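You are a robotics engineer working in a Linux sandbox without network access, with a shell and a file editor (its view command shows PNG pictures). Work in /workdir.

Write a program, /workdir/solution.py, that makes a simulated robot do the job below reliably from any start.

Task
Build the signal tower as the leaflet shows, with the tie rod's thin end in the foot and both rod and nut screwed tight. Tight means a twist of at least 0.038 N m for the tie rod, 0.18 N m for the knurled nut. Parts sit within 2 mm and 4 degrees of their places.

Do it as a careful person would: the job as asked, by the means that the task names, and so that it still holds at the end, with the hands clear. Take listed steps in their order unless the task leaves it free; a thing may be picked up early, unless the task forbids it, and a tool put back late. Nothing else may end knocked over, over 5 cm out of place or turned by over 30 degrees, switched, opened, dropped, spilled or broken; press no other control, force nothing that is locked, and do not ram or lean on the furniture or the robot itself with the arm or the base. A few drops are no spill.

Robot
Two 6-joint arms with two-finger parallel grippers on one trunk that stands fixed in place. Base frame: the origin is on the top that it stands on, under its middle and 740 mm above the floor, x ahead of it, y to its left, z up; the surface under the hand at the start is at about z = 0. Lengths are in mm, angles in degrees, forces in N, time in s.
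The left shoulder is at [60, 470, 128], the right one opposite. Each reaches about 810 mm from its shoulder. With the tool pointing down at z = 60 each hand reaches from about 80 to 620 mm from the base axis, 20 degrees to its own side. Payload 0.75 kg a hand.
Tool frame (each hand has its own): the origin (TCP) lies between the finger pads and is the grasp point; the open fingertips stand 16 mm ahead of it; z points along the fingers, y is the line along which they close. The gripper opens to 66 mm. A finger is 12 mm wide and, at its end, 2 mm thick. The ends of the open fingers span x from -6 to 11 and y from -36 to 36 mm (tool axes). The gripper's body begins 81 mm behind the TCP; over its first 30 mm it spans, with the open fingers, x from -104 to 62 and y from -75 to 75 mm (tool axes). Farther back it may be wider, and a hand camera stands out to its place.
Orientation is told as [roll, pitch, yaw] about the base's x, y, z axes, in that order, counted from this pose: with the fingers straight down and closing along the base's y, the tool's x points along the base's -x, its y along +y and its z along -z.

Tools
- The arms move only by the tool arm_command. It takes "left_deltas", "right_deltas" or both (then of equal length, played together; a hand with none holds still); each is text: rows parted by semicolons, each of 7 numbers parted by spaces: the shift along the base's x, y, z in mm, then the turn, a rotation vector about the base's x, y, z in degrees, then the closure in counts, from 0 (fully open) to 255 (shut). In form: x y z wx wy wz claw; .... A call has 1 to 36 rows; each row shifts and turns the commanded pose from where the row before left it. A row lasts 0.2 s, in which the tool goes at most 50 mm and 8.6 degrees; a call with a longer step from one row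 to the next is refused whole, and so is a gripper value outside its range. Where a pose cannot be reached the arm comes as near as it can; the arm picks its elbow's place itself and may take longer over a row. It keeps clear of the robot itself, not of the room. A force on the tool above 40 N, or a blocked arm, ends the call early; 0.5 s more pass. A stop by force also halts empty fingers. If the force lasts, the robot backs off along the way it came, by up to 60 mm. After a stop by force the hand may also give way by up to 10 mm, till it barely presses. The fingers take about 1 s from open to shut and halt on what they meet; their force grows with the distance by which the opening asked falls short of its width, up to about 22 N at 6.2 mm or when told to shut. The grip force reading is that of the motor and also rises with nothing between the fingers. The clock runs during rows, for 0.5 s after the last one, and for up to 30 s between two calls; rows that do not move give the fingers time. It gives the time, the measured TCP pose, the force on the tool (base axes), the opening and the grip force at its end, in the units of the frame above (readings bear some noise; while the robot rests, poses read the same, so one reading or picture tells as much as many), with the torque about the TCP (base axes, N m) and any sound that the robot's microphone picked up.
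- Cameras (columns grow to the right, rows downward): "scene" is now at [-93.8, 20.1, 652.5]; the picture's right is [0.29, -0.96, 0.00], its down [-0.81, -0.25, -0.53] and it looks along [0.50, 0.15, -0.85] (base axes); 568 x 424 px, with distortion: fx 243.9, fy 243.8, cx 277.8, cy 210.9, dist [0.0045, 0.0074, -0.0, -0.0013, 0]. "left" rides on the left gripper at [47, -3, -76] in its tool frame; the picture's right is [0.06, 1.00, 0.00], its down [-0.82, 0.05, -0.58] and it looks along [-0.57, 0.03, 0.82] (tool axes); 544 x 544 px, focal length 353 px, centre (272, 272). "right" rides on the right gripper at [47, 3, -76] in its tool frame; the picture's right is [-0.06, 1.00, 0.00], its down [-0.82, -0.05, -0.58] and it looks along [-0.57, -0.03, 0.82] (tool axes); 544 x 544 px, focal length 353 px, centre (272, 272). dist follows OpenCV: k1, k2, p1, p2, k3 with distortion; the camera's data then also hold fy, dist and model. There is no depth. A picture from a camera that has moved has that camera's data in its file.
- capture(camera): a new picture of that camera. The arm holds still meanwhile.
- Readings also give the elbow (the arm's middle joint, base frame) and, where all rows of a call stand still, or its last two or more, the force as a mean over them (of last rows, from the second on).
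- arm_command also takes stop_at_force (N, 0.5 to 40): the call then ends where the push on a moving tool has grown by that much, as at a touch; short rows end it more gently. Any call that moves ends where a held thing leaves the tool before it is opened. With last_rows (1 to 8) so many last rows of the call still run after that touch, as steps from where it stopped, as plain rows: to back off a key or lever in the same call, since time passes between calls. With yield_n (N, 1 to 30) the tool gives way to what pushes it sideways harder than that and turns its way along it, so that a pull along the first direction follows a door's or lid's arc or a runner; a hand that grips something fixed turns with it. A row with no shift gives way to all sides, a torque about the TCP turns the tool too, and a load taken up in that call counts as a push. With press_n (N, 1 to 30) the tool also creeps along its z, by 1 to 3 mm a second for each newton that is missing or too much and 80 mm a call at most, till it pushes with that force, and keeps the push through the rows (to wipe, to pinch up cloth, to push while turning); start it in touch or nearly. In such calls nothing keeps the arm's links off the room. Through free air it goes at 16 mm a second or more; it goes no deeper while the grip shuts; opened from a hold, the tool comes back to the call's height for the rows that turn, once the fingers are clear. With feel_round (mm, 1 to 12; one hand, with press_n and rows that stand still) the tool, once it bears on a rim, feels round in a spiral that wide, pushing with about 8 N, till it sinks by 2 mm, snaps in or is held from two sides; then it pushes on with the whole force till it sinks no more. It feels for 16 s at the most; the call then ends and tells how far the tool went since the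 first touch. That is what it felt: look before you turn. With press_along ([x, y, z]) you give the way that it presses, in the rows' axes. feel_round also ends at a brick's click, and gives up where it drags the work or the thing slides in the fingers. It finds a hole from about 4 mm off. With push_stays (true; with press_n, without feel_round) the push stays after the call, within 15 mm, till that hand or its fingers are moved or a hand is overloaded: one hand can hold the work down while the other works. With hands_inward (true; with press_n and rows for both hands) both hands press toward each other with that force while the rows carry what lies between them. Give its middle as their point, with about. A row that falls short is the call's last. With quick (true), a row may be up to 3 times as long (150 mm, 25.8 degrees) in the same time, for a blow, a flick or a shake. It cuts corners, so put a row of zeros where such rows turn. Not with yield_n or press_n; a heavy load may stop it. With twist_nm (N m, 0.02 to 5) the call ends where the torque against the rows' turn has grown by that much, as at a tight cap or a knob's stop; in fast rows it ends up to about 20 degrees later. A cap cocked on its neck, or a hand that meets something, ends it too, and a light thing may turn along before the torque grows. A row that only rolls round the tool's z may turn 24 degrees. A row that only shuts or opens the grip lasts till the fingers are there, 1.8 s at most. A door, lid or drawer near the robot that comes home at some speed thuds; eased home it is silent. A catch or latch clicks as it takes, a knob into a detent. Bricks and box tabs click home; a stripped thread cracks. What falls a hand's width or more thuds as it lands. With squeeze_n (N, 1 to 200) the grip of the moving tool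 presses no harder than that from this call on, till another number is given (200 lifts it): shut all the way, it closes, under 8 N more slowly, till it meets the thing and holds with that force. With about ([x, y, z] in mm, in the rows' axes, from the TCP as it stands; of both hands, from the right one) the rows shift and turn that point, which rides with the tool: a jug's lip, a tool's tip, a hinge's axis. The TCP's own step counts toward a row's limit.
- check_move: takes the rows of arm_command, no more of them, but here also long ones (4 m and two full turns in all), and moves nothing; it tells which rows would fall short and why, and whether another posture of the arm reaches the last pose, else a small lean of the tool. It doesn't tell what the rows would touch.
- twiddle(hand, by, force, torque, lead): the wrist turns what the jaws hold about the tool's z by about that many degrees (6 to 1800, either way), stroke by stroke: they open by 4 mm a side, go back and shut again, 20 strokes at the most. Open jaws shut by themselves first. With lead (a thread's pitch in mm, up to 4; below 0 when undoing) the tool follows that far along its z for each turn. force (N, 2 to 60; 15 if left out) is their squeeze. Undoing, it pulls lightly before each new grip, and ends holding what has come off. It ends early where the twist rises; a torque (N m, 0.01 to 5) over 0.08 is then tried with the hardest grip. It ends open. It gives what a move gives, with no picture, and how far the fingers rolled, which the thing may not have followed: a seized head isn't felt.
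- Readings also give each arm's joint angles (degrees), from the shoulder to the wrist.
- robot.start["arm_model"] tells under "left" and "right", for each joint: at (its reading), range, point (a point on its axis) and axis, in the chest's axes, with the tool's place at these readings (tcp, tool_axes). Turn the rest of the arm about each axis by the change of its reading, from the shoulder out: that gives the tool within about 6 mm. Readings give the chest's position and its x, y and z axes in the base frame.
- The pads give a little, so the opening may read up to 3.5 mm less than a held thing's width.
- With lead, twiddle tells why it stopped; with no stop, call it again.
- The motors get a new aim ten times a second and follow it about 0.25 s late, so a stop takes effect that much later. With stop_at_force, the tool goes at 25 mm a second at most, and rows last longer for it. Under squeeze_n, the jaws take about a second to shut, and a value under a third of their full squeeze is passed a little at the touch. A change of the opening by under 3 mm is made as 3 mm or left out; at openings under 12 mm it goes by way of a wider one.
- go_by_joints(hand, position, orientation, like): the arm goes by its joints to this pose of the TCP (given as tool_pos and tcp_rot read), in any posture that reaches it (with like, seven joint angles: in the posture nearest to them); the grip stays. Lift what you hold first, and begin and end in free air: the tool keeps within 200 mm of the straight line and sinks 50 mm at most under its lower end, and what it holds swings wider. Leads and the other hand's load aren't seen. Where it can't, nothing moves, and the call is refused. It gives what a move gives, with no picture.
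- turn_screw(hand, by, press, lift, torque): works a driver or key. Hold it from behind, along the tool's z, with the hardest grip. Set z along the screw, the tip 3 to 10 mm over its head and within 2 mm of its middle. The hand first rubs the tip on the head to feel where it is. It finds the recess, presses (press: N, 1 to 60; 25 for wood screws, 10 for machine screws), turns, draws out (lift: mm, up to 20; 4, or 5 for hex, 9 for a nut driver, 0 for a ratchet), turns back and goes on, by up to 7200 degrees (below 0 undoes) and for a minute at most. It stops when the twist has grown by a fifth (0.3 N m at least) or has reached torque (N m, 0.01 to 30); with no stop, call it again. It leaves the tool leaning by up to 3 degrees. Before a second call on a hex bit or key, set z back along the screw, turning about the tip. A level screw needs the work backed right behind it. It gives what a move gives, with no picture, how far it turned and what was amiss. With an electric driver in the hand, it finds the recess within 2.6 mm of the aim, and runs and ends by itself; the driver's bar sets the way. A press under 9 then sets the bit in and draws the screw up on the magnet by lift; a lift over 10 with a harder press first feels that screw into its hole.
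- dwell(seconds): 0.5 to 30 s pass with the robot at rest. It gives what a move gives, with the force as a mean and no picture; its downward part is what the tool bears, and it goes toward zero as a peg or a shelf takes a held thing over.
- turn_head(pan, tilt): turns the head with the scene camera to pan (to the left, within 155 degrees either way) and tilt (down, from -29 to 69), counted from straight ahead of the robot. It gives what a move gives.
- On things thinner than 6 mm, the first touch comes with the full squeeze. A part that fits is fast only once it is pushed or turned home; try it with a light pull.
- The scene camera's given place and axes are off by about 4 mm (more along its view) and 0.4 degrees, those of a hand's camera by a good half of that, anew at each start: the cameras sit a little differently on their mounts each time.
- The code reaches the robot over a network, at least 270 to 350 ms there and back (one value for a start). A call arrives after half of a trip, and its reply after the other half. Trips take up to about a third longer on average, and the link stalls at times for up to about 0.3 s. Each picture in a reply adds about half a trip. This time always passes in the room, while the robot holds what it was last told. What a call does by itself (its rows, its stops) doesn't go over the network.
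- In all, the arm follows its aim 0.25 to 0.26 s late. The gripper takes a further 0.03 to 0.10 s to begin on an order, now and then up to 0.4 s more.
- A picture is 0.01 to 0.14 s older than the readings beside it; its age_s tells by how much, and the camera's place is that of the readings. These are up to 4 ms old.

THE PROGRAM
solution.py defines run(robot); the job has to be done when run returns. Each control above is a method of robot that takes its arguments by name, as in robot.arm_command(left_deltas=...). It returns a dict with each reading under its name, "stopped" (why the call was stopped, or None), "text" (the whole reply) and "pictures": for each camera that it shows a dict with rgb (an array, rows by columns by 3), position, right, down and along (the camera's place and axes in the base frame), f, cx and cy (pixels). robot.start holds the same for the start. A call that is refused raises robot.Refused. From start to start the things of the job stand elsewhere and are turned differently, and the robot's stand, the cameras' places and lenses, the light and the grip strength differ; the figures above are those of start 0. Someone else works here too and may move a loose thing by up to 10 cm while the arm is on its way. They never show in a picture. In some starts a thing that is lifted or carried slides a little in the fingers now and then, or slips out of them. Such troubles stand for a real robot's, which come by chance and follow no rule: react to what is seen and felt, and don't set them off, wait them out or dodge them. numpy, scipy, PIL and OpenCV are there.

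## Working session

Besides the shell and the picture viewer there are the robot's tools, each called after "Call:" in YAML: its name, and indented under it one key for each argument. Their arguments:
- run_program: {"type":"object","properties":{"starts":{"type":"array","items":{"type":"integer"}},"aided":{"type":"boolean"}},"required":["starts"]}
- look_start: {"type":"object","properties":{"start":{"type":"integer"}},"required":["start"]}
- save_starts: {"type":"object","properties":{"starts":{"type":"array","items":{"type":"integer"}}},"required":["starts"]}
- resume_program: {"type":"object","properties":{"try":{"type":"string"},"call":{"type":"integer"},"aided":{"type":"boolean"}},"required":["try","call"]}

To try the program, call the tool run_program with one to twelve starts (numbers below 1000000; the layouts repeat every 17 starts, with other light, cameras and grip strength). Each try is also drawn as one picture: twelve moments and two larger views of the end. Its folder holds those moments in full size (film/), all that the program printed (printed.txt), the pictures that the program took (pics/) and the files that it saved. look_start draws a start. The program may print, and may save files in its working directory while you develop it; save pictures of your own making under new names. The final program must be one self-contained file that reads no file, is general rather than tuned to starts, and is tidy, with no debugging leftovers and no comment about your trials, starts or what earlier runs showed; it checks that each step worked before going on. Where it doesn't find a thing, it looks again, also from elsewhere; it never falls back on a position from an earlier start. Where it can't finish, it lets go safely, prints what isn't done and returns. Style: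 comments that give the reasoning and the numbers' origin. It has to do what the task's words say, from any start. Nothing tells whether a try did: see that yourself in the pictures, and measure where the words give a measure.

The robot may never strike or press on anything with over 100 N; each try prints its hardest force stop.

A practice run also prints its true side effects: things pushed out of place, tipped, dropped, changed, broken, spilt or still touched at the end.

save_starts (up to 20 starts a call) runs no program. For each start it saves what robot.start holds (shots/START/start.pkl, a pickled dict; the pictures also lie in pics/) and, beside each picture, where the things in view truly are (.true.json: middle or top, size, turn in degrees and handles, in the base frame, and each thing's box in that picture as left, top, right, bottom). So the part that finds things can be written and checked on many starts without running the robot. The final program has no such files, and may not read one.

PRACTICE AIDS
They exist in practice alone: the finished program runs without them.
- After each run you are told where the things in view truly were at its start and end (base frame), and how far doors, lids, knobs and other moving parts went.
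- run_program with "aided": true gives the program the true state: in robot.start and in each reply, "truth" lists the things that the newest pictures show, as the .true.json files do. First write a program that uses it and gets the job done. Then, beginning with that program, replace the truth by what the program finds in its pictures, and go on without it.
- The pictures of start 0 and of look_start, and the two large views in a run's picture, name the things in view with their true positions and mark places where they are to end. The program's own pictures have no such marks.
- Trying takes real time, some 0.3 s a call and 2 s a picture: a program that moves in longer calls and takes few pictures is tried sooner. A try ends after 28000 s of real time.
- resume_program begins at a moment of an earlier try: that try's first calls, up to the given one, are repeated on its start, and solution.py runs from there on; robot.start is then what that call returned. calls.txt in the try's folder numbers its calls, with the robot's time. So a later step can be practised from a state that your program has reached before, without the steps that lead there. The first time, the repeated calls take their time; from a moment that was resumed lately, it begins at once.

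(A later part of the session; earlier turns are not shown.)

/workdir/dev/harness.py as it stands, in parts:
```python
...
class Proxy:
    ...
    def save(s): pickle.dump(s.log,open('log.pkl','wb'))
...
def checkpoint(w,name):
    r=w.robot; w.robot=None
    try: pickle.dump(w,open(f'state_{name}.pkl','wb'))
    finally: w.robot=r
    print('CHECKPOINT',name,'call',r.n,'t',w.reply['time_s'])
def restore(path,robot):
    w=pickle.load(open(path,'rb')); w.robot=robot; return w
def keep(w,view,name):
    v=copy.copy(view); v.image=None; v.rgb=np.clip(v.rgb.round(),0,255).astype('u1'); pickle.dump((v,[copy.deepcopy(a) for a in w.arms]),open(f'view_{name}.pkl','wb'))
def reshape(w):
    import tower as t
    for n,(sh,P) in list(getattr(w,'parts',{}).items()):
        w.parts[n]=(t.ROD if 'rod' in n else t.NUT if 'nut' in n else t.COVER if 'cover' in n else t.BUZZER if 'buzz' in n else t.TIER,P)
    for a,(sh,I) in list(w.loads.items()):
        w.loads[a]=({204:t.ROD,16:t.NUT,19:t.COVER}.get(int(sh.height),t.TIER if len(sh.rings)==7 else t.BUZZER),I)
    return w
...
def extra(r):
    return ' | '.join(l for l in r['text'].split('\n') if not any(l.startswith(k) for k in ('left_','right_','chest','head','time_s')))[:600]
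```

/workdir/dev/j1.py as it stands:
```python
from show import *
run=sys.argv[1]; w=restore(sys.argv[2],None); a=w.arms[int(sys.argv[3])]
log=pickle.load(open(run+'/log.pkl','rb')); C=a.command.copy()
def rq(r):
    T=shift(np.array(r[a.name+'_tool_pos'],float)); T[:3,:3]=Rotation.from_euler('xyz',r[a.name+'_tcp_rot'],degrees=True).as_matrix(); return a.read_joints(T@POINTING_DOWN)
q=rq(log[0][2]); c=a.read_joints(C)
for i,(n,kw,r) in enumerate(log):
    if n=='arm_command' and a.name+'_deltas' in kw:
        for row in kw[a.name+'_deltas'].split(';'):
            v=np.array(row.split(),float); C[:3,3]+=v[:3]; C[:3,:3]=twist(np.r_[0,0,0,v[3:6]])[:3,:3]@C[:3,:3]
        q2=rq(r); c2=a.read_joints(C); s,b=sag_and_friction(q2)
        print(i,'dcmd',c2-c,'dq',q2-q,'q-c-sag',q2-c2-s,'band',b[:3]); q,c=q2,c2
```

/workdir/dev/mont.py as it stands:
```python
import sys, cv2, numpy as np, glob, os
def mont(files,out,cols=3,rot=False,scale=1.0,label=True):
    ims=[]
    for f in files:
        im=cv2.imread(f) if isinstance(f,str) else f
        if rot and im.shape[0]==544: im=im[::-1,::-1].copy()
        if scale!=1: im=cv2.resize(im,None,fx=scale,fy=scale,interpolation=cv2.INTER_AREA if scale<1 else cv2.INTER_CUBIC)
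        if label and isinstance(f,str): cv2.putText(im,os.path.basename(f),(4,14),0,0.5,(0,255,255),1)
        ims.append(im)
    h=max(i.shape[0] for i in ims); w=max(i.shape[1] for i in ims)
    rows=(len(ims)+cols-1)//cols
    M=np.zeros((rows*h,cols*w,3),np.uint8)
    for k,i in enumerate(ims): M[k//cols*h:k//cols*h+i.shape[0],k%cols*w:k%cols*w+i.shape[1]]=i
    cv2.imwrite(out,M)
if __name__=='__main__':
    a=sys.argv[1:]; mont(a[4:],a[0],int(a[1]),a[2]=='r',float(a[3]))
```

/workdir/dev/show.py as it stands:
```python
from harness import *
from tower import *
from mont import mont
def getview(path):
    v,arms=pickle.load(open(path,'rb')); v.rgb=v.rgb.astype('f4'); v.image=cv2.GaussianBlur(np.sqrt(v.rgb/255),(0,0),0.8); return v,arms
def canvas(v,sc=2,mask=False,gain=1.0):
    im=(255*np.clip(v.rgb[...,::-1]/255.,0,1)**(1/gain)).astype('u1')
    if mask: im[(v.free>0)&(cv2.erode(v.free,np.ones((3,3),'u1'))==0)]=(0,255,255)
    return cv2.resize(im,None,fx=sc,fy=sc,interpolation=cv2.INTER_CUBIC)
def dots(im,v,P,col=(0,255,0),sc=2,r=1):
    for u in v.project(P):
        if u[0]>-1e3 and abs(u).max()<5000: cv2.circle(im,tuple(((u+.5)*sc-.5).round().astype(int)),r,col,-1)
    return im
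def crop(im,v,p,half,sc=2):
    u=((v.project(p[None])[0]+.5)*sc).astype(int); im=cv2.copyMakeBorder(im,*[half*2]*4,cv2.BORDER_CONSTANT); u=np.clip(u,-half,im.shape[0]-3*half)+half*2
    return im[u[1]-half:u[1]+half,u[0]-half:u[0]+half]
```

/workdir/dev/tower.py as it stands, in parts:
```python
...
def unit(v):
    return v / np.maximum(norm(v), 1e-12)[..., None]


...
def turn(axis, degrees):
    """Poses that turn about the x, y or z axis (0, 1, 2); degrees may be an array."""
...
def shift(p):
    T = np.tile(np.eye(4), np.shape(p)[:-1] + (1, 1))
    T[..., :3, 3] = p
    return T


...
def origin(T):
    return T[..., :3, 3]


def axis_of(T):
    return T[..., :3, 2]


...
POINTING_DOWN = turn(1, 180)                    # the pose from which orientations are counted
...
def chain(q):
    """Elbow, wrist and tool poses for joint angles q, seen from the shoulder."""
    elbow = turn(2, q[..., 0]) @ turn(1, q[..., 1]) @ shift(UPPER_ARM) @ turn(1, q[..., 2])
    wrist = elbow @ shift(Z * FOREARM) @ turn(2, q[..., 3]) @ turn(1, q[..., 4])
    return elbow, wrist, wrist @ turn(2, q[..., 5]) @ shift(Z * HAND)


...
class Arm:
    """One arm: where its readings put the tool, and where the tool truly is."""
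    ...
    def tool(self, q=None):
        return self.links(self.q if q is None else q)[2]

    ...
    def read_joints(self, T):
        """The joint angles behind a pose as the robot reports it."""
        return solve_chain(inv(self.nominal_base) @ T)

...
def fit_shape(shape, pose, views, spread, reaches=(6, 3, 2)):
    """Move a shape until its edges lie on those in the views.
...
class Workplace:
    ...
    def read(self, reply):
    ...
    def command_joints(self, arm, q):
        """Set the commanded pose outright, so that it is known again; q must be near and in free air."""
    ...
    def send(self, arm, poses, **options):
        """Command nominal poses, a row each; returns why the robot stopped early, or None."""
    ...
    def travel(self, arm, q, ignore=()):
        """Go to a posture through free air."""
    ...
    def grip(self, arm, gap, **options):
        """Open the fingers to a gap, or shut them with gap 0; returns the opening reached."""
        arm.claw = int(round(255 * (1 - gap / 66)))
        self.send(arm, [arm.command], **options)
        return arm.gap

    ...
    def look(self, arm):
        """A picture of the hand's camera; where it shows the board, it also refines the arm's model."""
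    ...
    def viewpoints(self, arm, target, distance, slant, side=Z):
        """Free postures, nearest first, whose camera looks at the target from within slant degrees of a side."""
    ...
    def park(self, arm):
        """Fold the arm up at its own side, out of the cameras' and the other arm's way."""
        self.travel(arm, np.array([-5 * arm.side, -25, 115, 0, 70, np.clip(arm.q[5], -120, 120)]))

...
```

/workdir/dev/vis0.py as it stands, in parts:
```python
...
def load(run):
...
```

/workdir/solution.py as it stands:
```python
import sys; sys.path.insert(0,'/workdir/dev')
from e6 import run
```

View /workdir/runs/014_start0/film.png

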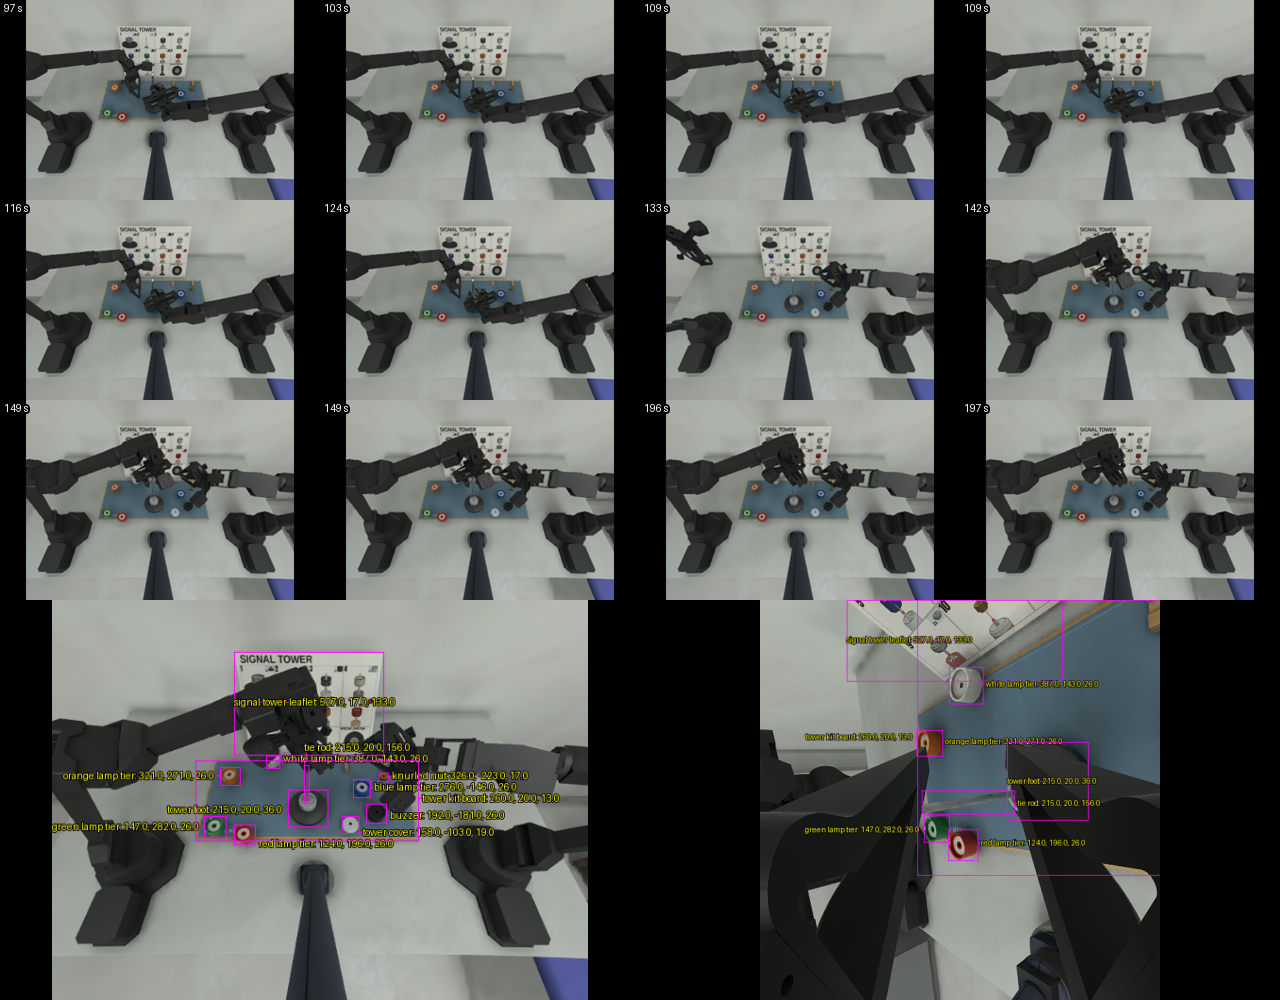

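```bash
cd /workdir/dev; python j1.py ../runs/014_start0 ../runs/013_start0/state_e.pkl 0; python - <<'EOF'
import pickle
log=pickle.load(open('/workdir/runs/014_start0/log.pkl','rb'))
print(log[15][2]['text']); print(log[18][2]['text'])
EOF
```

```text
2 dcmd [ 46.83 -36.47  17.02  31.7   -4.16   0.  ] dq [ 46.76 -36.32  16.91  31.07  -4.12   0.42] q-c-sag [-0.04  0.13 -0.27 -0.33  0.15  0.29] band [0.32 0.32 0.4 ]
5 dcmd [0. 0. 0. 0. 0. 0.] dq [ 0.24 -0.17  0.24  0.06 -0.06  0.23] q-c-sag [ 0.2  -0.04 -0.03 -0.27  0.09  0.52] band [0.32 0.32 0.4 ]
6 dcmd [-58.91  48.56 -57.44  -2.01  31.06  47.29] dq [-58.75  48.71 -57.16  -1.8   31.22  46.4 ] q-c-sag [ 0.36 -0.69  0.3  -0.08  0.25 -0.38] band [0.32 0.68 0.37]
8 dcmd [-6.04  1.51 -2.45  0.25  0.93 -6.4 ] dq [-6.17  1.82 -3.12  0.31  1.17 -5.87] q-c-sag [ 0.23 -0.41 -0.37 -0.02  0.5   0.16] band [0.32 0.69 0.37]
9 dcmd [ 0.64  0.    0.22 -0.    0.    0.  ] dq [ 0.25  0.05  0.02  0.06 -0.47 -0.03] q-c-sag [-0.16 -0.36 -0.57  0.04  0.03  0.13] band [0.32 0.69 0.37]
10 dcmd [-0.66 -1.34  0.65  0.    0.   -0.  ] dq [-0.07 -0.49  0.63 -0.15  0.14 -0.1 ] q-c-sag [ 0.43  0.49 -0.59 -0.11  0.17  0.03] band [0.32 0.68 0.37]
11 dcmd [-0.    1.45 -1.08  0.   -0.   -0.  ] dq [-0.16  0.15 -0.48  0.03  0.13 -0.07] q-c-sag [ 0.27 -0.82  0.01 -0.08  0.3  -0.04] band [0.32 0.68 0.37]
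12 dcmd [ 0.69  0.2   0.62 -0.   -0.   -0.  ] dq [ 0.24  0.16  0.14 -0.01 -0.19  0.04] q-c-sag [-0.18 -0.87 -0.47 -0.1   0.11  0.01] band [0.32 0.69 0.37]
13 dcmd [-0.64  0.    0.29  0.    0.    0.  ] dq [-0.18  0.2   0.06 -0.05  0.04 -0.08] q-c-sag [ 0.27 -0.67 -0.7  -0.14  0.14 -0.07] band [0.32 0.69 0.37]
14 dcmd [ 0.   -1.59  0.19 -0.    0.   -0.  ] dq [-0.   -0.05  0.05 -0.05  0.29 -0.01] q-c-sag [ 0.27  0.87 -0.84 -0.19  0.44 -0.09] band [0.32 0.69 0.37]
15 dcmd [ 0.68 -0.   -1.35  0.   -0.   -0.  ] dq [ 0.14 -0.17 -0.96  0.18 -0.05  0.05] q-c-sag [-0.27  0.7  -0.45 -0.01  0.39 -0.04] band [0.32 0.69 0.37]
16 dcmd [-0.71  1.5   0.88 -0.    0.    0.  ] dq [-0.16  0.03  0.96  0.03 -0.48 -0.03] q-c-sag [ 0.29 -0.78 -0.38  0.02 -0.09 -0.07] band [0.32 0.69 0.37]
time_s: 150.7
left_tool_pos: [221.6, 29.4, 229.5]
left_tcp_rot: [-2.1, -1.3, -150.9]
left_wrist_force: [1.2, -4.0, 1.0]
left_moment: [0.06, -0.01, 0.01]
left_finger_gap: 39.9
left_gripper_force: 0.0
left_joint angles: [69.2, 25.0, 0.0, 54.5, 1.5, 102.3, -81.4]
left_elbow: [124.2, 300.8, 375.0]
right_tool_pos: [230.6, -99.5, 252.0]
right_tcp_rot: [-53.6, 21.7, 154.9]
right_wrist_force: [-0.9, 2.8, -0.1]
right_moment: [-0.1, -0.07, -0.03]
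right_finger_gap: 30.0
right_gripper_force: 0.0
right_joint angles: [75.5, -18.9, 0.0, 122.2, -45.2, 30.9, -60.6]
right_elbow: [50.1, -509.9, 430.8]
left joints allow a turn about the tool's z of: [90.0, -250.0]
chest position: [0.0, 0.1, 127.9]
chest axes: [[1.0, 0.0, 0.0], [0.0, 1.0, 0.0], [0.0, 0.0, 1.0]]
head pan, tilt: [0.0, 62.0]
time_s: 196.0
left_tool_pos: [220.0, 31.0, 222.4]
left_tcp_rot: [0.5, -3.7, 122.2]
left_wrist_force: [2.0, -2.9, -0.8]
left_mean force: [0.95, -2.89, -0.01]
left_moment: [0.02, 0.0, 0.03]
left_finger_gap: 7.2
left_gripper_force: 17.0
left_joint angles: [69.4, 25.7, 0.0, 54.9, 1.3, 103.0, -168.1]
left_elbow: [124.9, 298.0, 373.1]
right_tool_pos: [230.8, -100.6, 252.7]
right_tcp_rot: [-53.8, 21.6, 154.7]
right_wrist_force: [0.5, -0.7, -0.3]
right_mean force: [0.68, 0.2, 0.03]
right_moment: [0.0, 0.0, 0.04]
right_finger_gap: 30.0
right_gripper_force: 0.1
right_joint angles: [75.5, -19.1, 0.0, 122.3, -45.1, 30.9, -60.5]
right_elbow: [49.0, -511.0, 431.0]
chest position: [0.0, 0.1, 127.9]
chest axes: [[1.0, 0.0, 0.0], [0.0, 1.0, 0.0], [0.0, 0.0, 1.0]]
head pan, tilt: [0.0, 62.0]
fingers rolled: 85.0
strokes: 4
stopped: the arm has no room for the strokes
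```

```bash
cd /workdir/dev; python - <<'EOF'
from show import *
log=pickle.load(open('/workdir/runs/014_start0/log.pkl','rb')); a=Arm('left')
for i in range(8,17):
    r=log[i][2]; T=shift(np.array(r['left_tool_pos'],float)); T[:3,:3]=Rotation.from_euler('xyz',r['left_tcp_rot'],degrees=True).as_matrix()
    q=np.delete(r['left_joint angles'],2)*[-1,1,1,-1,1,-1]
    print(i,r['time_s'],q,a.read_joints(T@POINTING_DOWN)-q,r['left_tool_pos'],origin(a.nominal_base@chain(q)[2])-r['left_tool_pos'],r['left_tcp_rot'], len(log[i][1]['left_deltas'].split(';')), 'R', r['right_tool_pos'], r['right_joint angles'][5])
EOF
```

```text
8 141.8 [-69.4  25.2  55.   -1.5 102.5  81.6] [ 0.   -0.03  0.1  -0.13 -0.07  0.02] [219.4, 30.2, 225.5] [0.42 0.1  0.24] [-2.9, -1.2, -151.3] 7 R [230.4, -99.3, 252.4] 31.0
9 143.1 [-69.2  25.3  55.1  -1.5 102.   81.6] [ 0.05 -0.07  0.01 -0.08 -0.04 -0.02] [222.1, 29.4, 224.9] [-0.17 -0.09 -0.55] [-2.5, -1.2, -151.0] 2 R [230.5, -99.4, 252.3] 31.0
10 144.4 [-69.3  24.8  55.7  -1.6 102.1  81.5] [ 0.08 -0.07  0.04 -0.12  0.01 -0.01] [220.0, 31.8, 225.8] [-0.13 -0.31 -0.35] [-2.8, -1.3, -151.0] 2 R [230.5, -99.5, 252.3] 31.0
11 145.7 [-69.4  24.8  55.4  -1.6 102.2  81.4] [ 0.02  0.08 -0.13 -0.1   0.04  0.02] [219.2, 30.4, 227.0] [ 0.06  0.41 -0.03] [-2.6, -1.3, -151.1] 2 R [230.5, -99.3, 252.0] 31.0
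12 146.9 [-69.2  25.1  55.3  -1.6 102.1  81.4] [ 0.06 -0.06  0.1  -0.11 -0.06  0.07] [221.2, 30.5, 225.0] [-0.01 -0.18  0.01] [-2.7, -1.3, -150.9] 2 R [230.5, -99.3, 252.0] 31.0
13 148.2 [-69.3  25.3  55.4  -1.7 102.1  81.4] [-0.02 -0.06  0.06 -0.06 -0.02 -0.01] [219.7, 29.9, 223.1] [ 0.43 -0.05 -0.22] [-3.0, -1.3, -151.0] 2 R [230.5, -99.4, 252.0] 31.0
14 149.4 [-69.3  25.2  55.5  -1.7 102.4  81.5] [-0.03 -0.01  0.01 -0.1  -0.03 -0.13] [219.1, 31.0, 223.3] [ 0.51  0.23 -0.05] [-3.3, -1.3, -151.0] 2 R [230.6, -99.5, 252.0] 31.0
15 150.7 [-69.2  25.   54.5  -1.5 102.3  81.4] [ 0.02  0.01  0.05 -0.13  0.02  0.02] [221.6, 29.4, 229.5] [ 0.33 -0.07  0.36] [-2.1, -1.3, -150.9] 2 R [230.6, -99.5, 252.0] 30.9
16 151.9 [-69.4  25.   55.5  -1.5 101.9  81.4] [ 0.06  0.04  0.01 -0.1  -0.06 -0.01] [220.2, 29.7, 224.4] [-0.23  0.17  0.38] [-2.6, -1.2, -151.0] 2 R [230.6, -99.6, 252.0] 30.9
```

```bash
cd /workdir; cat > dev/e7.py <<'EOF'
from e5 import *
def J(w,a): return np.delete(w.reply[a.name+'_joint angles'],2)*[-a.side,1,1,-a.side,1,-a.side]
def run(robot):
    robot=Proxy(robot)
    try:
        w=reshape(restore('/workdir/runs/014_start0/state_f.pkl',robot)); L,R=w.arms; w.read(robot.start)
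        w.park(R); checkpoint(w,'f')
        def step(d,rows=1,tag=''):
            c=L.read_joints(L.command); w.send(L,[L.nominal_base@chain(c+np.array(d)*(k+1)/rows)[2] for k in range(rows)])
            print(tag,J(w,L),'lead',L.read_joints(L.command)-J(w,L),origin(L.tool())-origin(w.G))
        for k in range(3): step([0]*6,1,'zero')
        for k in range(8): step([.12,0,0,0,0,0],1,'q1+')
        for k in range(8): step([-.12,0,0,0,0,0],3,'q1-')
        for k in range(8): step([0,0,0,0,.12,0],1,'q5+')
        for k in range(8): step([0,0,0,0,-.12,0],1,'q5-')
        for k in range(8): step([0,0,-.15,0,0,0],1,'q3-')
        for k in range(8): step([0,0,.15,0,0,0],1,'q3+')
    finally: robot.save()
EOF
echo "import sys; sys.path.insert(0,'/workdir/dev')
from e7 import run" > solution.py; cat runs/014_start0/calls.txt | tail -4
```

```text
86 151.9 s arm_command
87 152.3 s capture
88 196.0 s twiddle
89 196.3 s capture
```

Call:
resume_program:
  try: "runs/014_start0"
  call: 87

```text
start 0: the program ran to its end; ended at 215 s after 52 calls; force stops 0; side effects: none; picture: runs/015_start0/film.png
truly, at the start (base frame, mm): buzzer middle [192.0, -181.0, 26.0], turned 104.0 degrees; white lamp tier middle [387.0, 143.0, 26.0], turned 0.0 degrees; blue lamp tier middle [276.0, -146.0, 26.0], turned -109.0 degrees; green lamp tier middle [147.0, 282.0, 26.0], turned 152.0 degrees; orange lamp tier middle [321.0, 271.0, 26.0], turned -134.0 degrees; red lamp tier middle [124.0, 196.0, 26.0], turned 111.0 degrees; tower cover middle [158.0, -103.0, 19.0], turned -56.0 degrees; tie rod middle [366.0, -158.0, 25.0], turned 0.0 degrees; knurled nut middle [326.0, -223.0, 17.0], turned 97.0 degrees; signal tower leaflet middle [527.0, 17.0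, 133.0], turned -90.0 degrees; tower kit board middle [260.0, 20.0, 13.0], turned -90.0 degrees; tower foot middle [215.0, 20.0, 36.0], turned -90.0 degrees
truly, at the end (base frame, mm): buzzer middle [192.0, -181.0, 26.0], turned 104.0 degrees; white lamp tier middle [387.0, 143.0, 26.0], turned 0.0 degrees; blue lamp tier middle [276.0, -146.0, 26.0], turned -109.0 degrees; green lamp tier middle [147.0, 282.0, 26.0], turned 152.0 degrees; orange lamp tier middle [321.0, 271.0, 26.0], turned -134.0 degrees; red lamp tier middle [124.0, 196.0, 26.0], turned 111.0 degrees; tower cover middle [158.0, -103.0, 19.0], turned -56.0 degrees; tie rod middle [215.0, 20.0, 156.0], turned 101.0 degrees; knurled nut middle [326.0, -223.0, 17.0], turned 97.0 degrees; tower foot middle [215.0, 20.0, 36.0], turned -90.0 degrees; tower kit board middle [260.0, 20.0, 13.0], turned -90.0 degrees; signal tower leaflet middle [527.0, 17.0, 133.0], turned -90.0 degrees
.9  -1.6 102.4  81.4] lead [-0.13 -0.61 -0.58 -0.04  0.38  0.06] [-1.81  0.79 -3.11]
q5- [-69.5  25.2  55.9  -1.6 102.4  81.4] lead [-0.13 -0.61 -0.58 -0.04  0.26  0.06] [-1.91  0.79 -3.23]
q5- [-69.5  25.2  55.9  -1.6 102.5  81.4] lead [-0.13 -0.61 -0.58 -0.04  0.04  0.06] [-2.12  1.09 -3.24]
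q5- [-69.5  25.3  55.9  -1.6 102.5  81.4] lead [-0.13 -0.71 -0.58 -0.04 -0.08  0.06] [-2.12  1.09 -3.24]
q5- [-69.5  25.3  55.9  -1.6 102.6  81.4] lead [-0.13 -0.71 -0.58 -0.04 -0.3   0.06] [-2.22  1.19 -3.14]
q5- [-69.5  25.3  55.9  -1.6 102.2  81.4] lead [-0.13 -0.71 -0.58 -0.04 -0.02  0.06] [-1.81 -0.01 -3.47]
q5- [-69.5  25.3  55.9  -1.6 102.2  81.4] lead [-0.13 -0.71 -0.58 -0.04 -0.14  0.06] [-1.81 -0.01 -3.57]
q5- [-69.5  25.3  55.8  -1.6 102.2  81.4] lead [-0.13 -0.71 -0.48 -0.04 -0.26  0.06] [-1.92 -0.11 -3.58]
q3- [-69.5  25.3  55.8  -1.6 102.1  81.4] lead [-0.13 -0.71 -0.63 -0.04 -0.16  0.06] [-1.72 -0.62 -3.36]
q3- [-69.5  25.3  55.6  -1.6 102.2  81.3] lead [-0.13 -0.71 -0.58 -0.04 -0.26  0.16] [-1.73 -0.82 -2.54]
q3- [-69.5  25.3  55.6  -1.6 102.2  81.3] lead [-0.13 -0.71 -0.73 -0.04 -0.26  0.16] [-1.73 -0.92 -2.44]
q3- [-69.5  25.4  55.   -1.6 102.5  81.3] lead [-0.13 -0.81 -0.28 -0.04 -0.56  0.16] [-1.54 -1.54 -0.31]
q3- [-69.5  25.5  54.6  -1.6 102.6  81.3] lead [-0.13 -0.91 -0.03 -0.04 -0.66  0.16] [-1.15 -2.34  0.92]
q3- [-69.6  25.6  54.4  -1.6 102.6  81.3] lead [-0.03 -1.01  0.02 -0.04 -0.66  0.16] [-1.26 -2.96  1.93]
q3- [-69.6  25.6  54.3  -1.6 102.8  81.3] lead [-0.03 -1.01 -0.03 -0.04 -0.86  0.16] [-1.36 -2.76  2.34]
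q3- [-69.6  25.6  54.3  -1.7 102.3  81.3] lead [-0.03 -1.01 -0.18  0.06 -0.36  0.16] [-0.86 -4.46  2.21]
q3+ [-69.6  25.6  54.4  -1.7 101.9  81.3] lead [-0.03 -1.01 -0.13  0.06  0.04  0.16] [-0.57 -5.56  1.64]
q3+ [-69.6  25.6  54.5  -1.6 102.   81.3] lead [-0.03 -1.01 -0.08 -0.04 -0.06  0.16] [-0.46 -5.06  1.33]
q3+ [-69.6  25.6  54.6  -1.6 101.9  81.3] lead [-0.03 -1.01 -0.03 -0.04  0.04  0.16] [-0.86 -4.65  0.71]
q3+ [-69.6  25.6  54.9  -1.5 101.9  81.3] lead [-0.03 -1.01 -0.18 -0.14  0.04  0.16] [-0.65 -4.04 -0.73]
q3+ [-69.6  25.6  54.9  -1.7 102.1  81.3] lead [-0.03 -1.01 -0.03  0.06 -0.16  0.16] [-1.56 -3.94 -0.87]
q3+ [-69.6  25.6  55.   -1.7 102.   81.3] lead [-0.03 -1.01  0.02  0.06 -0.06  0.16] [-1.55 -3.44 -1.37]
q3+ [-69.6  25.6  55.4  -1.7 101.9  81.3] lead [-0.03 -1.01 -0.23  0.06  0.04  0.16] [-1.65 -3.13 -3.2 ]
q3+ [-69.6  25.6  55.5  -1.6 101.9  81.3] lead [-0.03 -1.01 -0.18 -0.04  0.04  0.16] [-1.64 -2.62 -3.74]
```

```bash
cd /workdir; head -34 runs/015_start0/printed.txt; python - <<'EOF'
import pickle
log=pickle.load(open('/workdir/runs/015_start0/log.pkl','rb'))
for i in (2,5,14,22,30,40): print(log[i][1], log[i][2]['time_s'])
EOF
```

```text
CHECKPOINT f call 1 t 156.7
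zero [-69.4  25.1  55.7  -1.5 101.8  81.4] lead [-0.23 -0.51 -0.38 -0.14  0.14  0.06] [-0.4  -1.02 -0.96]
zero [-69.4  25.1  55.7  -1.5 101.8  81.4] lead [-0.23 -0.51 -0.38 -0.14  0.14  0.06] [-0.4  -1.02 -1.06]
zero [-69.4  25.1  55.7  -1.5 101.8  81.4] lead [-0.23 -0.51 -0.38 -0.14  0.14  0.06] [-0.5  -1.02 -1.16]
q1+ [-69.4  25.1  55.7  -1.5 101.8  81.4] lead [-0.11 -0.51 -0.38 -0.14  0.14  0.06] [-0.51 -1.12 -1.26]
q1+ [-69.4  25.1  55.7  -1.5 101.8  81.4] lead [ 0.01 -0.51 -0.38 -0.14  0.14  0.06] [-0.51 -1.32 -1.36]
q1+ [-69.4  25.2  55.7  -1.7 101.9  81.5] lead [ 0.13 -0.61 -0.38  0.06  0.04 -0.04] [-1.02 -1.52 -1.48]
q1+ [-69.4  25.2  55.7  -1.7 101.9  81.5] lead [ 0.25 -0.61 -0.38  0.06  0.04 -0.04] [-0.71 -1.42 -1.58]
q1+ [-69.2  25.2  55.7  -1.7 101.8  81.6] lead [ 0.17 -0.61 -0.38  0.06  0.14 -0.14] [ 0.82 -0.8  -1.58]
q1+ [-69.2  25.2  55.7  -1.7 101.8  81.6] lead [ 0.29 -0.61 -0.38  0.06  0.14 -0.14] [ 1.02 -0.8  -1.68]
q1+ [-69.1  25.2  55.7  -1.7 101.8  81.6] lead [ 0.31 -0.61 -0.38  0.06  0.14 -0.14] [ 1.43 -0.69 -1.88]
q1+ [-69.1  25.2  55.7  -1.7 101.8  81.6] lead [ 0.43 -0.61 -0.38  0.06  0.14 -0.14] [ 2.35 -0.48 -1.77]
q1- [-69.   25.2  55.7  -1.7 101.8  81.6] lead [ 0.21 -0.61 -0.38  0.06  0.14 -0.14] [ 2.45 -0.38 -1.87]
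q1- [-69.   25.2  55.7  -1.7 101.8  81.6] lead [ 0.09 -0.61 -0.38  0.06  0.14 -0.14] [ 2.45 -0.38 -1.97]
q1- [-69.   25.2  55.7  -1.6 101.8  81.6] lead [-0.03 -0.61 -0.38 -0.04  0.14 -0.14] [ 2.45 -0.18 -2.08]
q1- [-69.   25.2  55.8  -1.6 101.8  81.5] lead [-0.15 -0.61 -0.48 -0.04  0.14 -0.04] [ 2.45 -0.28 -2.18]
q1- [-69.   25.2  55.8  -1.6 101.8  81.4] lead [-0.27 -0.61 -0.48 -0.04  0.14  0.06] [ 2.56  0.02 -2.48]
q1- [-69.2  25.2  55.8  -1.6 101.8  81.4] lead [-0.19 -0.61 -0.48 -0.04  0.14  0.06] [ 0.82 -0.5  -2.8 ]
q1- [-69.2  25.2  55.8  -1.6 101.8  81.4] lead [-0.31 -0.61 -0.48 -0.04  0.14  0.06] [ 0.72 -0.5  -2.8 ]
q1- [-69.4  25.2  55.9  -1.6 101.8  81.4] lead [-0.23 -0.61 -0.58 -0.04  0.14  0.06] [-0.3  -0.71 -2.8 ]
q5+ [-69.4  25.2  55.8  -1.7 102.2  81.4] lead [-0.23 -0.61 -0.48  0.06 -0.14  0.06] [-1.4   0.3  -3.08]
q5+ [-69.4  25.2  55.8  -1.7 102.2  81.4] lead [-0.23 -0.61 -0.48  0.06 -0.02  0.06] [-1.4   0.3  -3.09]
q5+ [-69.4  25.2  55.8  -1.7 102.4  81.4] lead [-0.23 -0.61 -0.48  0.06 -0.1   0.06] [-1.6   0.8  -3.11]
q5+ [-69.4  25.2  55.8  -1.7 102.4  81.4] lead [-0.23 -0.61 -0.48  0.06  0.02  0.06] [-1.71  0.79 -3.11]
q5+ [-69.4  25.2  55.8  -1.7 102.4  81.4] lead [-0.23 -0.61 -0.48  0.06  0.14  0.06] [-1.71  0.69 -3.11]
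q5+ [-69.5  25.2  55.9  -1.7 102.4  81.4] lead [-0.13 -0.61 -0.58  0.06  0.26  0.06] [-1.81  0.79 -3.21]
q5+ [-69.5  25.2  55.9  -1.6 102.4  81.4] lead [-0.13 -0.61 -0.58 -0.04  0.38  0.06] [-1.71  0.79 -3.01]
q5+ [-69.5  25.2  55.9  -1.6 102.4  81.4] lead [-0.13 -0.61 -0.58 -0.04  0.5   0.06] [-1.81  0.79 -3.11]
q5- [-69.5  25.2  55.9  -1.6 102.4  81.4] lead [-0.13 -0.61 -0.58 -0.04  0.38  0.06] [-1.81  0.79 -3.11]
q5- [-69.5  25.2  55.9  -1.6 102.4  81.4] lead [-0.13 -0.61 -0.58 -0.04  0.26  0.06] [-1.91  0.79 -3.23]
q5- [-69.5  25.2  55.9  -1.6 102.5  81.4] lead [-0.13 -0.61 -0.58 -0.04  0.04  0.06] [-2.12  1.09 -3.24]
q5- [-69.5  25.3  55.9  -1.6 102.5  81.4] lead [-0.13 -0.71 -0.58 -0.04 -0.08  0.06] [-2.12  1.09 -3.24]
q5- [-69.5  25.3  55.9  -1.6 102.6  81.4] lead [-0.13 -0.71 -0.58 -0.04 -0.3   0.06] [-2.22  1.19 -3.14]
q5- [-69.5  25.3  55.9  -1.6 102.2  81.4] lead [-0.13 -0.71 -0.58 -0.04 -0.02  0.06] [-1.81 -0.01 -3.47]
{'left_deltas': '0.0000 -0.0000 0.0000 -0.0000 -0.0000 0.0000 100'} 158.0
{'left_deltas': '0.9224 0.3311 0.0000 0.0000 -0.0000 0.1200 100'} 161.1
{'left_deltas': '-0.3060 -0.1144 0.0000 0.0000 -0.0000 -0.0400 100;-0.3061 -0.1142 0.0000 -0.0000 -0.0000 -0.0400 100;-0.3061 -0.1140 0.0000 0.0000 0.0000 -0.0400 100'} 171.6
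{'left_deltas': '-0.1431 0.3927 0.0147 0.1127 0.0412 -0.0034 100'} 182.7
{'left_deltas': '0.1430 -0.3926 -0.0191 -0.1127 -0.0412 0.0034 100'} 191.1
{'left_deltas': '0.1315 -0.3541 0.7599 -0.1406 -0.0522 0.0000 100'} 201.9
```

```bash
cd /workdir; cat > dev/e8.py <<'EOF'
from e7 import *
def run(robot):
    robot=Proxy(robot)
    try:
        w=reshape(restore('/workdir/runs/015_start0/state_f.pkl',robot)); L,R=w.arms; w.read(robot.start)
        for k in range(4):
            r=w.read(robot.twiddle(hand='left',by=1800,lead=1.0,force=15,torque=0.07)); say(w,L,'twiddle'); print(L.q,extra(r))
            if r['stopped']: break
        checkpoint(w,'g')
    finally: robot.save()
EOF
echo "import sys; sys.path.insert(0,'/workdir/dev')
from e8 import run" > solution.py
```

```text
(no output)
```

Call:
resume_program:
  try: "runs/015_start0"
  call: 88

```text
start 0: the program ran to its end; ended at 216 s after 1 calls; force stops 0; side effects: sg rod is still touched; picture: runs/016_start0/film.png
truly, at the start (base frame, mm): buzzer middle [192.0, -181.0, 26.0], turned 104.0 degrees; white lamp tier middle [387.0, 143.0, 26.0], turned 0.0 degrees; blue lamp tier middle [276.0, -146.0, 26.0], turned -109.0 degrees; green lamp tier middle [147.0, 282.0, 26.0], turned 152.0 degrees; orange lamp tier middle [321.0, 271.0, 26.0], turned -134.0 degrees; red lamp tier middle [124.0, 196.0, 26.0], turned 111.0 degrees; tower cover middle [158.0, -103.0, 19.0], turned -56.0 degrees; tie rod middle [366.0, -158.0, 25.0], turned 0.0 degrees; knurled nut middle [326.0, -223.0, 17.0], turned 97.0 degrees; signal tower leaflet middle [527.0, 17.0, 133.0], turned -90.0 degrees; tower kit board middle [260.0, 20.0, 13.0], turned -90.0 degrees; tower foot middle [215.0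, 20.0, 36.0], turned -90.0 degrees
truly, at the end (base frame, mm): buzzer middle [192.0, -181.0, 26.0], turned 104.0 degrees; white lamp tier middle [387.0, 143.0, 26.0], turned 0.0 degrees; blue lamp tier middle [276.0, -146.0, 26.0], turned -109.0 degrees; green lamp tier middle [147.0, 282.0, 26.0], turned 152.0 degrees; orange lamp tier middle [321.0, 271.0, 26.0], turned -134.0 degrees; red lamp tier middle [124.0, 196.0, 26.0], turned 111.0 degrees; tower cover middle [158.0, -103.0, 19.0], turned -56.0 degrees; tie rod middle [215.0, 20.0, 155.0], turned -25.0 degrees; knurled nut middle [326.0, -223.0, 17.0], turned 97.0 degrees; tower foot middle [215.0, 20.0, 36.0], turned -90.0 degrees; tower kit board middle [260.0, 20.0, 13.0], turned -90.0 degrees; signal tower leaflet middle [527.0, 17.0, 133.0], turned -90.0 degrees
[1 t=215.8] twiddle tcp [211.33  19.36 222.44] cmd-read [-2.46 -0.89  4.09] F [2.0, -3.2, 2.9] M [0.09, 0.08, 0.03] gap 7.2 the arm has no room for the strokes
[-69.65  26.17  53.61  -0.83 103.97 175.16] fingers rolled: 129.0 | strokes: 5 | stopped: the arm has no room for the strokes
CHECKPOINT g call 1 t 215.8
```

View /tmp/m.png

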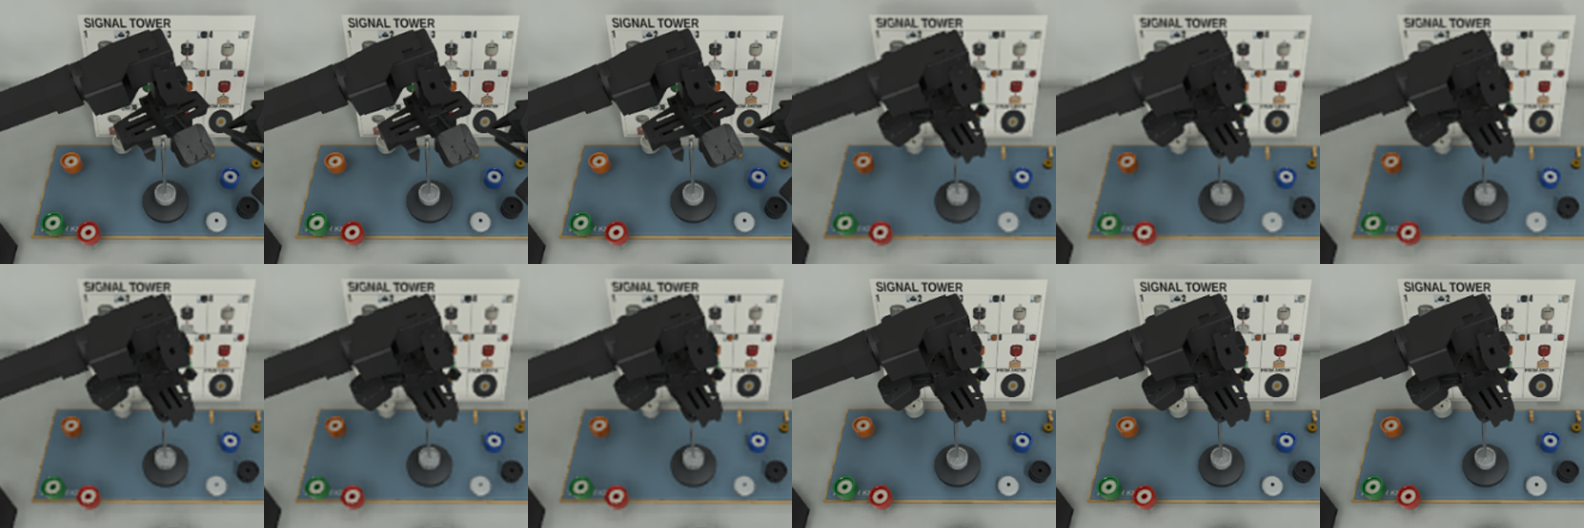

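```bash
cd /workdir; cat > dev/e8.py <<'EOF'
from e7 import *
def roll(w,a,deg,**o):
    n=int(np.ceil(abs(deg)/23)); return w.send(a,[a.command@turn(2,deg*(k+1)/n) for k in range(n)],**o)
def run(robot):
    robot=Proxy(robot)
    try:
        w=reshape(restore('/workdir/runs/015_start0/state_f.pkl',robot)); L,R=w.arms; w.read(robot.start)
        roll(w,L,-170); say(w,L,'rolled'); print(L.q)
        for o in (dict(by=90),dict(by=400),dict(by=400,lead=1.0),dict(by=400,lead=1.0,torque=0.12,force=20)):
            r=w.read(robot.twiddle(hand='left',**o)); say(w,L,str(o)); print(L.q,extra(r))
        checkpoint(w,'g')
    finally: robot.save()
EOF
```

```text
(no output)
```

Call:
resume_program:
  try: "runs/015_start0"
  call: 88

```text
start 0: the program ran to its end; ended at 310 s after 5 calls; force stops 0; side effects: none; picture: runs/017_start0/film.png
truly, at the start (base frame, mm): buzzer middle [192.0, -181.0, 26.0], turned 104.0 degrees; white lamp tier middle [387.0, 143.0, 26.0], turned 0.0 degrees; blue lamp tier middle [276.0, -146.0, 26.0], turned -109.0 degrees; green lamp tier middle [147.0, 282.0, 26.0], turned 152.0 degrees; orange lamp tier middle [321.0, 271.0, 26.0], turned -134.0 degrees; red lamp tier middle [124.0, 196.0, 26.0], turned 111.0 degrees; tower cover middle [158.0, -103.0, 19.0], turned -56.0 degrees; tie rod middle [366.0, -158.0, 25.0], turned 0.0 degrees; knurled nut middle [326.0, -223.0, 17.0], turned 97.0 degrees; signal tower leaflet middle [527.0, 17.0, 133.0], turned -90.0 degrees; tower kit board middle [260.0, 20.0, 13.0], turned -90.0 degrees; tower foot middle [215.0, 20.0, 36.0], turned -90.0 degrees
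truly, at the end (base frame, mm): buzzer middle [192.0, -181.0, 26.0], turned 104.0 degrees; white lamp tier middle [387.0, 143.0, 26.0], turned 0.0 degrees; blue lamp tier middle [276.0, -146.0, 26.0], turned -109.0 degrees; green lamp tier middle [147.0, 282.0, 26.0], turned 152.0 degrees; orange lamp tier middle [321.0, 271.0, 26.0], turned -134.0 degrees; red lamp tier middle [124.0, 196.0, 26.0], turned 111.0 degrees; tower cover middle [158.0, -103.0, 19.0], turned -56.0 degrees; tie rod middle [215.0, 20.0, 153.0], turned -21.0 degrees; knurled nut middle [326.0, -223.0, 17.0], turned 97.0 degrees; tower foot middle [215.0, 20.0, 36.0], turned -90.0 degrees; tower kit board middle [260.0, 20.0, 13.0], turned -90.0 degrees; signal tower leaflet middle [527.0, 17.0, 133.0], turned -90.0 degrees
[1 t=159.2] rolled tcp [210.06  19.09 219.01] cmd-read [-1.16 -0.59  7.59] F [-0.6, 2.6, -1.0] M [0.01, -0.03, 0.0] gap 39.9 
[-69.56  25.32  55.64  -1.42 102.09 -88.08]
[2 t=167.3] {'by': 90} tcp [211.18  19.7  218.8 ] cmd-read [-2.26 -1.19  7.79] F [-0.7, 0.3, 0.9] M [0.07, 0.0, 0.04] gap 14.1 
[-69.48  25.42  55.52  -1.25 102.29   1.05] fingers rolled: 90.0 | strokes: 2
[3 t=214.4] {'by': 400} tcp [210.38  20.5  216.7 ] cmd-read [-1.46 -1.99  9.79] F [2.4, -6.0, 3.6] M [0.0, 0.06, 0.04] gap 6.8 the arm has no room for the strokes
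[-69.54  25.61  55.62  -1.24 102.59 157.94] fingers rolled: 156.0 | strokes: 5 | stopped: the arm has no room for the strokes
[4 t=264.2] {'by': 400, 'lead': 1.0} tcp [210.05  18.52 213.22] cmd-read [-1.16  0.01 13.09] F [2.0, -2.6, 1.4] M [0.06, 0.03, -0.04] gap 14.1 it turns too hard, or the strokes slip, at about 0.10 N m
[-69.45  26.57  54.75  -1.77 103.19 118.82] fingers rolled: 310.0 | strokes: 6 | stopped: it turns too hard, or the strokes slip, at about 0.10 N m
[5 t=309.7] {'by': 400, 'lead': 1.0, 'torque': 0.12, 'force': 20} tcp [212.27  19.03 214.36] cmd-read [-3.36 -0.49 11.99] F [-0.4, 2.0, -1.4] M [-0.03, 0.0, -0.05] gap 53.6 it turns too hard, or the strokes slip, at about 0.10 N m
[-69.31  26.72  54.29  -1.43 103.52 120.21] fingers rolled: 169.0 | strokes: 4 | stopped: it turns too hard, or the strokes slip, at about 0.10 N m
CHECKPOINT g call 5 t 309.7
```

```bash
cd /workdir; cat > dev/e9.py <<'EOF'
from e8 import *
def lag(a): return a.read_joints(a.command)[5]-a.q[5]
def run(robot):
    robot=Proxy(robot)
    try:
        w=reshape(restore('/workdir/runs/015_start0/state_f.pkl',robot)); L,R=w.arms; w.read(robot.start)
        w.travel(R,w.viewpoints(R,origin(w.foot)+Z*80,240,10,unit(np.array([0.2,-1,.6])))[0]); P=w.parts['tie rod'][1]; P=w.room.things['tie rod'][0]
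        w.grip(L,20); total=0
        for k in range(11):
            w.command_joints(L,L.q) if k and stop else None
            roll(w,L,-150-L.q[5]); w.grip(L,0); q0=L.q[5]; say(w,L,'shut')
            stop=roll(w,L,300,twist_nm=0.08); total+=L.q[5]-q0; say(w,L,f'stroke {k} q6 {L.q[5]:.1f} lag {lag(L):.2f} total {total:.0f}'); print('    ',extra(w.reply))
            v=w.look(R); P,sc,cov=fit_shape(ROD,P,[v],[1,1,2,2],(5,3,2)); print('    rod',origin(P),axis_of(P)*57.3,round(sc,2)); keep(w,v,f's{k}')
            L.claw=178; w.read(robot.arm_command(left_deltas='0 0 0 0 0 0 178'))
        checkpoint(w,'g')
    finally: robot.save()
EOF
echo "import sys; sys.path.insert(0,'/workdir/dev')
from e9 import run" > solution.py
```

```text
(no output)
```

Call:
resume_program:
  try: "runs/015_start0"
  call: 88

```text
start 0: the program ran to its end; ended at 288 s after 58 calls; force stops 0; side effects: none; picture: runs/018_start0/film.png
truly, at the start (base frame, mm): buzzer middle [192.0, -181.0, 26.0], turned 104.0 degrees; white lamp tier middle [387.0, 143.0, 26.0], turned 0.0 degrees; blue lamp tier middle [276.0, -146.0, 26.0], turned -109.0 degrees; green lamp tier middle [147.0, 282.0, 26.0], turned 152.0 degrees; orange lamp tier middle [321.0, 271.0, 26.0], turned -134.0 degrees; red lamp tier middle [124.0, 196.0, 26.0], turned 111.0 degrees; tower cover middle [158.0, -103.0, 19.0], turned -56.0 degrees; tie rod middle [366.0, -158.0, 25.0], turned 0.0 degrees; knurled nut middle [326.0, -223.0, 17.0], turned 97.0 degrees; signal tower leaflet middle [527.0, 17.0, 133.0], turned -90.0 degrees; tower kit board middle [260.0, 20.0, 13.0], turned -90.0 degrees; tower foot middle [215.0, 20.0, 36.0], turned -90.0 degrees
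truly, at the end (base frame, mm): buzzer middle [192.0, -181.0, 26.0], turned 104.0 degrees; white lamp tier middle [387.0, 143.0, 26.0], turned 0.0 degrees; blue lamp tier middle [276.0, -146.0, 26.0], turned -109.0 degrees; green lamp tier middle [147.0, 282.0, 26.0], turned 152.0 degrees; orange lamp tier middle [321.0, 271.0, 26.0], turned -134.0 degrees; red lamp tier middle [124.0, 196.0, 26.0], turned 111.0 degrees; tower cover middle [158.0, -103.0, 19.0], turned -56.0 degrees; tie rod middle [216.0, 20.0, 150.0], turned 100.0 degrees; knurled nut middle [326.0, -223.0, 17.0], turned 97.0 degrees; tower foot middle [216.0, 20.0, 36.0], turned -91.0 degrees; tower kit board middle [260.0, 20.0, 13.0], turned -90.0 degrees; signal tower leaflet middle [527.0, 17.0, 133.0], turned -90.0 degrees
 1794 tcp [212.21  19.23 215.04] cmd-read [-3.26 -0.69 11.49] F [-0.2, 2.0, 0.0] M [-0.15, 0.05, 0.02] gap 7.2 
     left joints allow a turn about the tool's z of: [20.0, -320.0]
    rod [211.4   18.64  54.67] [ 0.22 -0.25 57.3 ] 0.93
[34 t=232.2] shut tcp [211.08  18.31 215.96] cmd-read [-2.16  0.21 10.59] F [1.0, -0.7, -0.5] M [0.01, 0.06, -0.08] gap 6.8 
[35 t=235.9] stroke 6 q6 149.5 lag 0.72 total 2093 tcp [212.61  19.03 215.24] cmd-read [-3.66 -0.49 11.29] F [2.2, 0.2, 0.6] M [-0.02, 0.09, 0.05] gap 7.2 
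     left joints allow a turn about the tool's z of: [20.0, -320.0]
    rod [211.48  18.77  55.09] [ 0.25 -0.48 57.3 ] 0.89
[39 t=242.7] shut tcp [211.39  18.52 215.93] cmd-read [-2.46  0.01 10.59] F [-0.1, 0.1, 1.1] M [-0.13, -0.11, -0.02] gap 6.8 
[40 t=248.8] stroke 7 q6 149.7 lag 0.40 total 2392 tcp [211.09  19.42 216.1 ] cmd-read [-2.16 -0.89 10.39] F [-0.9, 1.7, 1.4] M [0.01, 0.08, 0.05] gap 7.2 
     left joints allow a turn about the tool's z of: [20.0, -320.0]
    rod [211.42  18.58  55.27] [ 0.31 -0.56 57.3 ] 0.91
[44 t=255.8] shut tcp [211.38  18.11 216.46] cmd-read [-2.46  0.41 10.09] F [1.3, -2.5, 1.7] M [0.08, -0.04, -0.03] gap 6.8 
[45 t=261.1] stroke 8 q6 149.6 lag 0.76 total 2691 tcp [210.47  19.11 216.42] cmd-read [-1.56 -0.59 10.09] F [1.6, -2.8, 3.6] M [0.07, 0.07, 0.07] gap 7.2 
     left joints allow a turn about the tool's z of: [20.0, -320.0]
    rod [211.57  18.33  55.57] [ 0.26 -0.62 57.3 ] 0.89
[49 t=268.2] shut tcp [211.28  18.71 216.47] cmd-read [-2.36 -0.19 10.09] F [2.3, -1.1, 0.8] M [0.04, 0.08, -0.05] gap 6.8 
[50 t=272.8] stroke 9 q6 40.7 lag 109.28 total 2882 tcp [218.21  21.27 216.84] cmd-read [-9.16 -2.69  9.79] F [0.9, -2.3, 2.3] M [-0.05, -0.03, -0.03] gap 0.0 stopped in row 9 (left hand): the held thing left the tool; the commanded pose is now the measured one
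     left joints allow a turn about the tool's z of: [130.0, -210.0] | stopped in row 9 (left hand): the held thing left the tool; the commanded pose is now the measured one
    rod [211.    17.67  55.5 ] [-0.17 -0.51 57.3 ] 0.55
[55 t=279.8] shut tcp [213.32  19.63 217.07] cmd-read [ 3.33  1.86 12.55] F [-2.1, 1.6, 0.2] M [-0.1, 0.0, 0.0] gap 6.8 
[56 t=285.5] stroke 10 q6 149.2 lag 0.84 total 3181 tcp [213.72  18.63 217.14] cmd-read [ 2.93  2.86 12.55] F [-2.0, 0.1, 0.9] M [-0.15, -0.04, 0.12] gap 7.2 
     left joints allow a turn about the tool's z of: [20.0, -320.0]
    rod [213.22  18.17  55.57] [-0.97 -0.65 57.29] 0.5
CHECKPOINT g call 58 t 287.4
```

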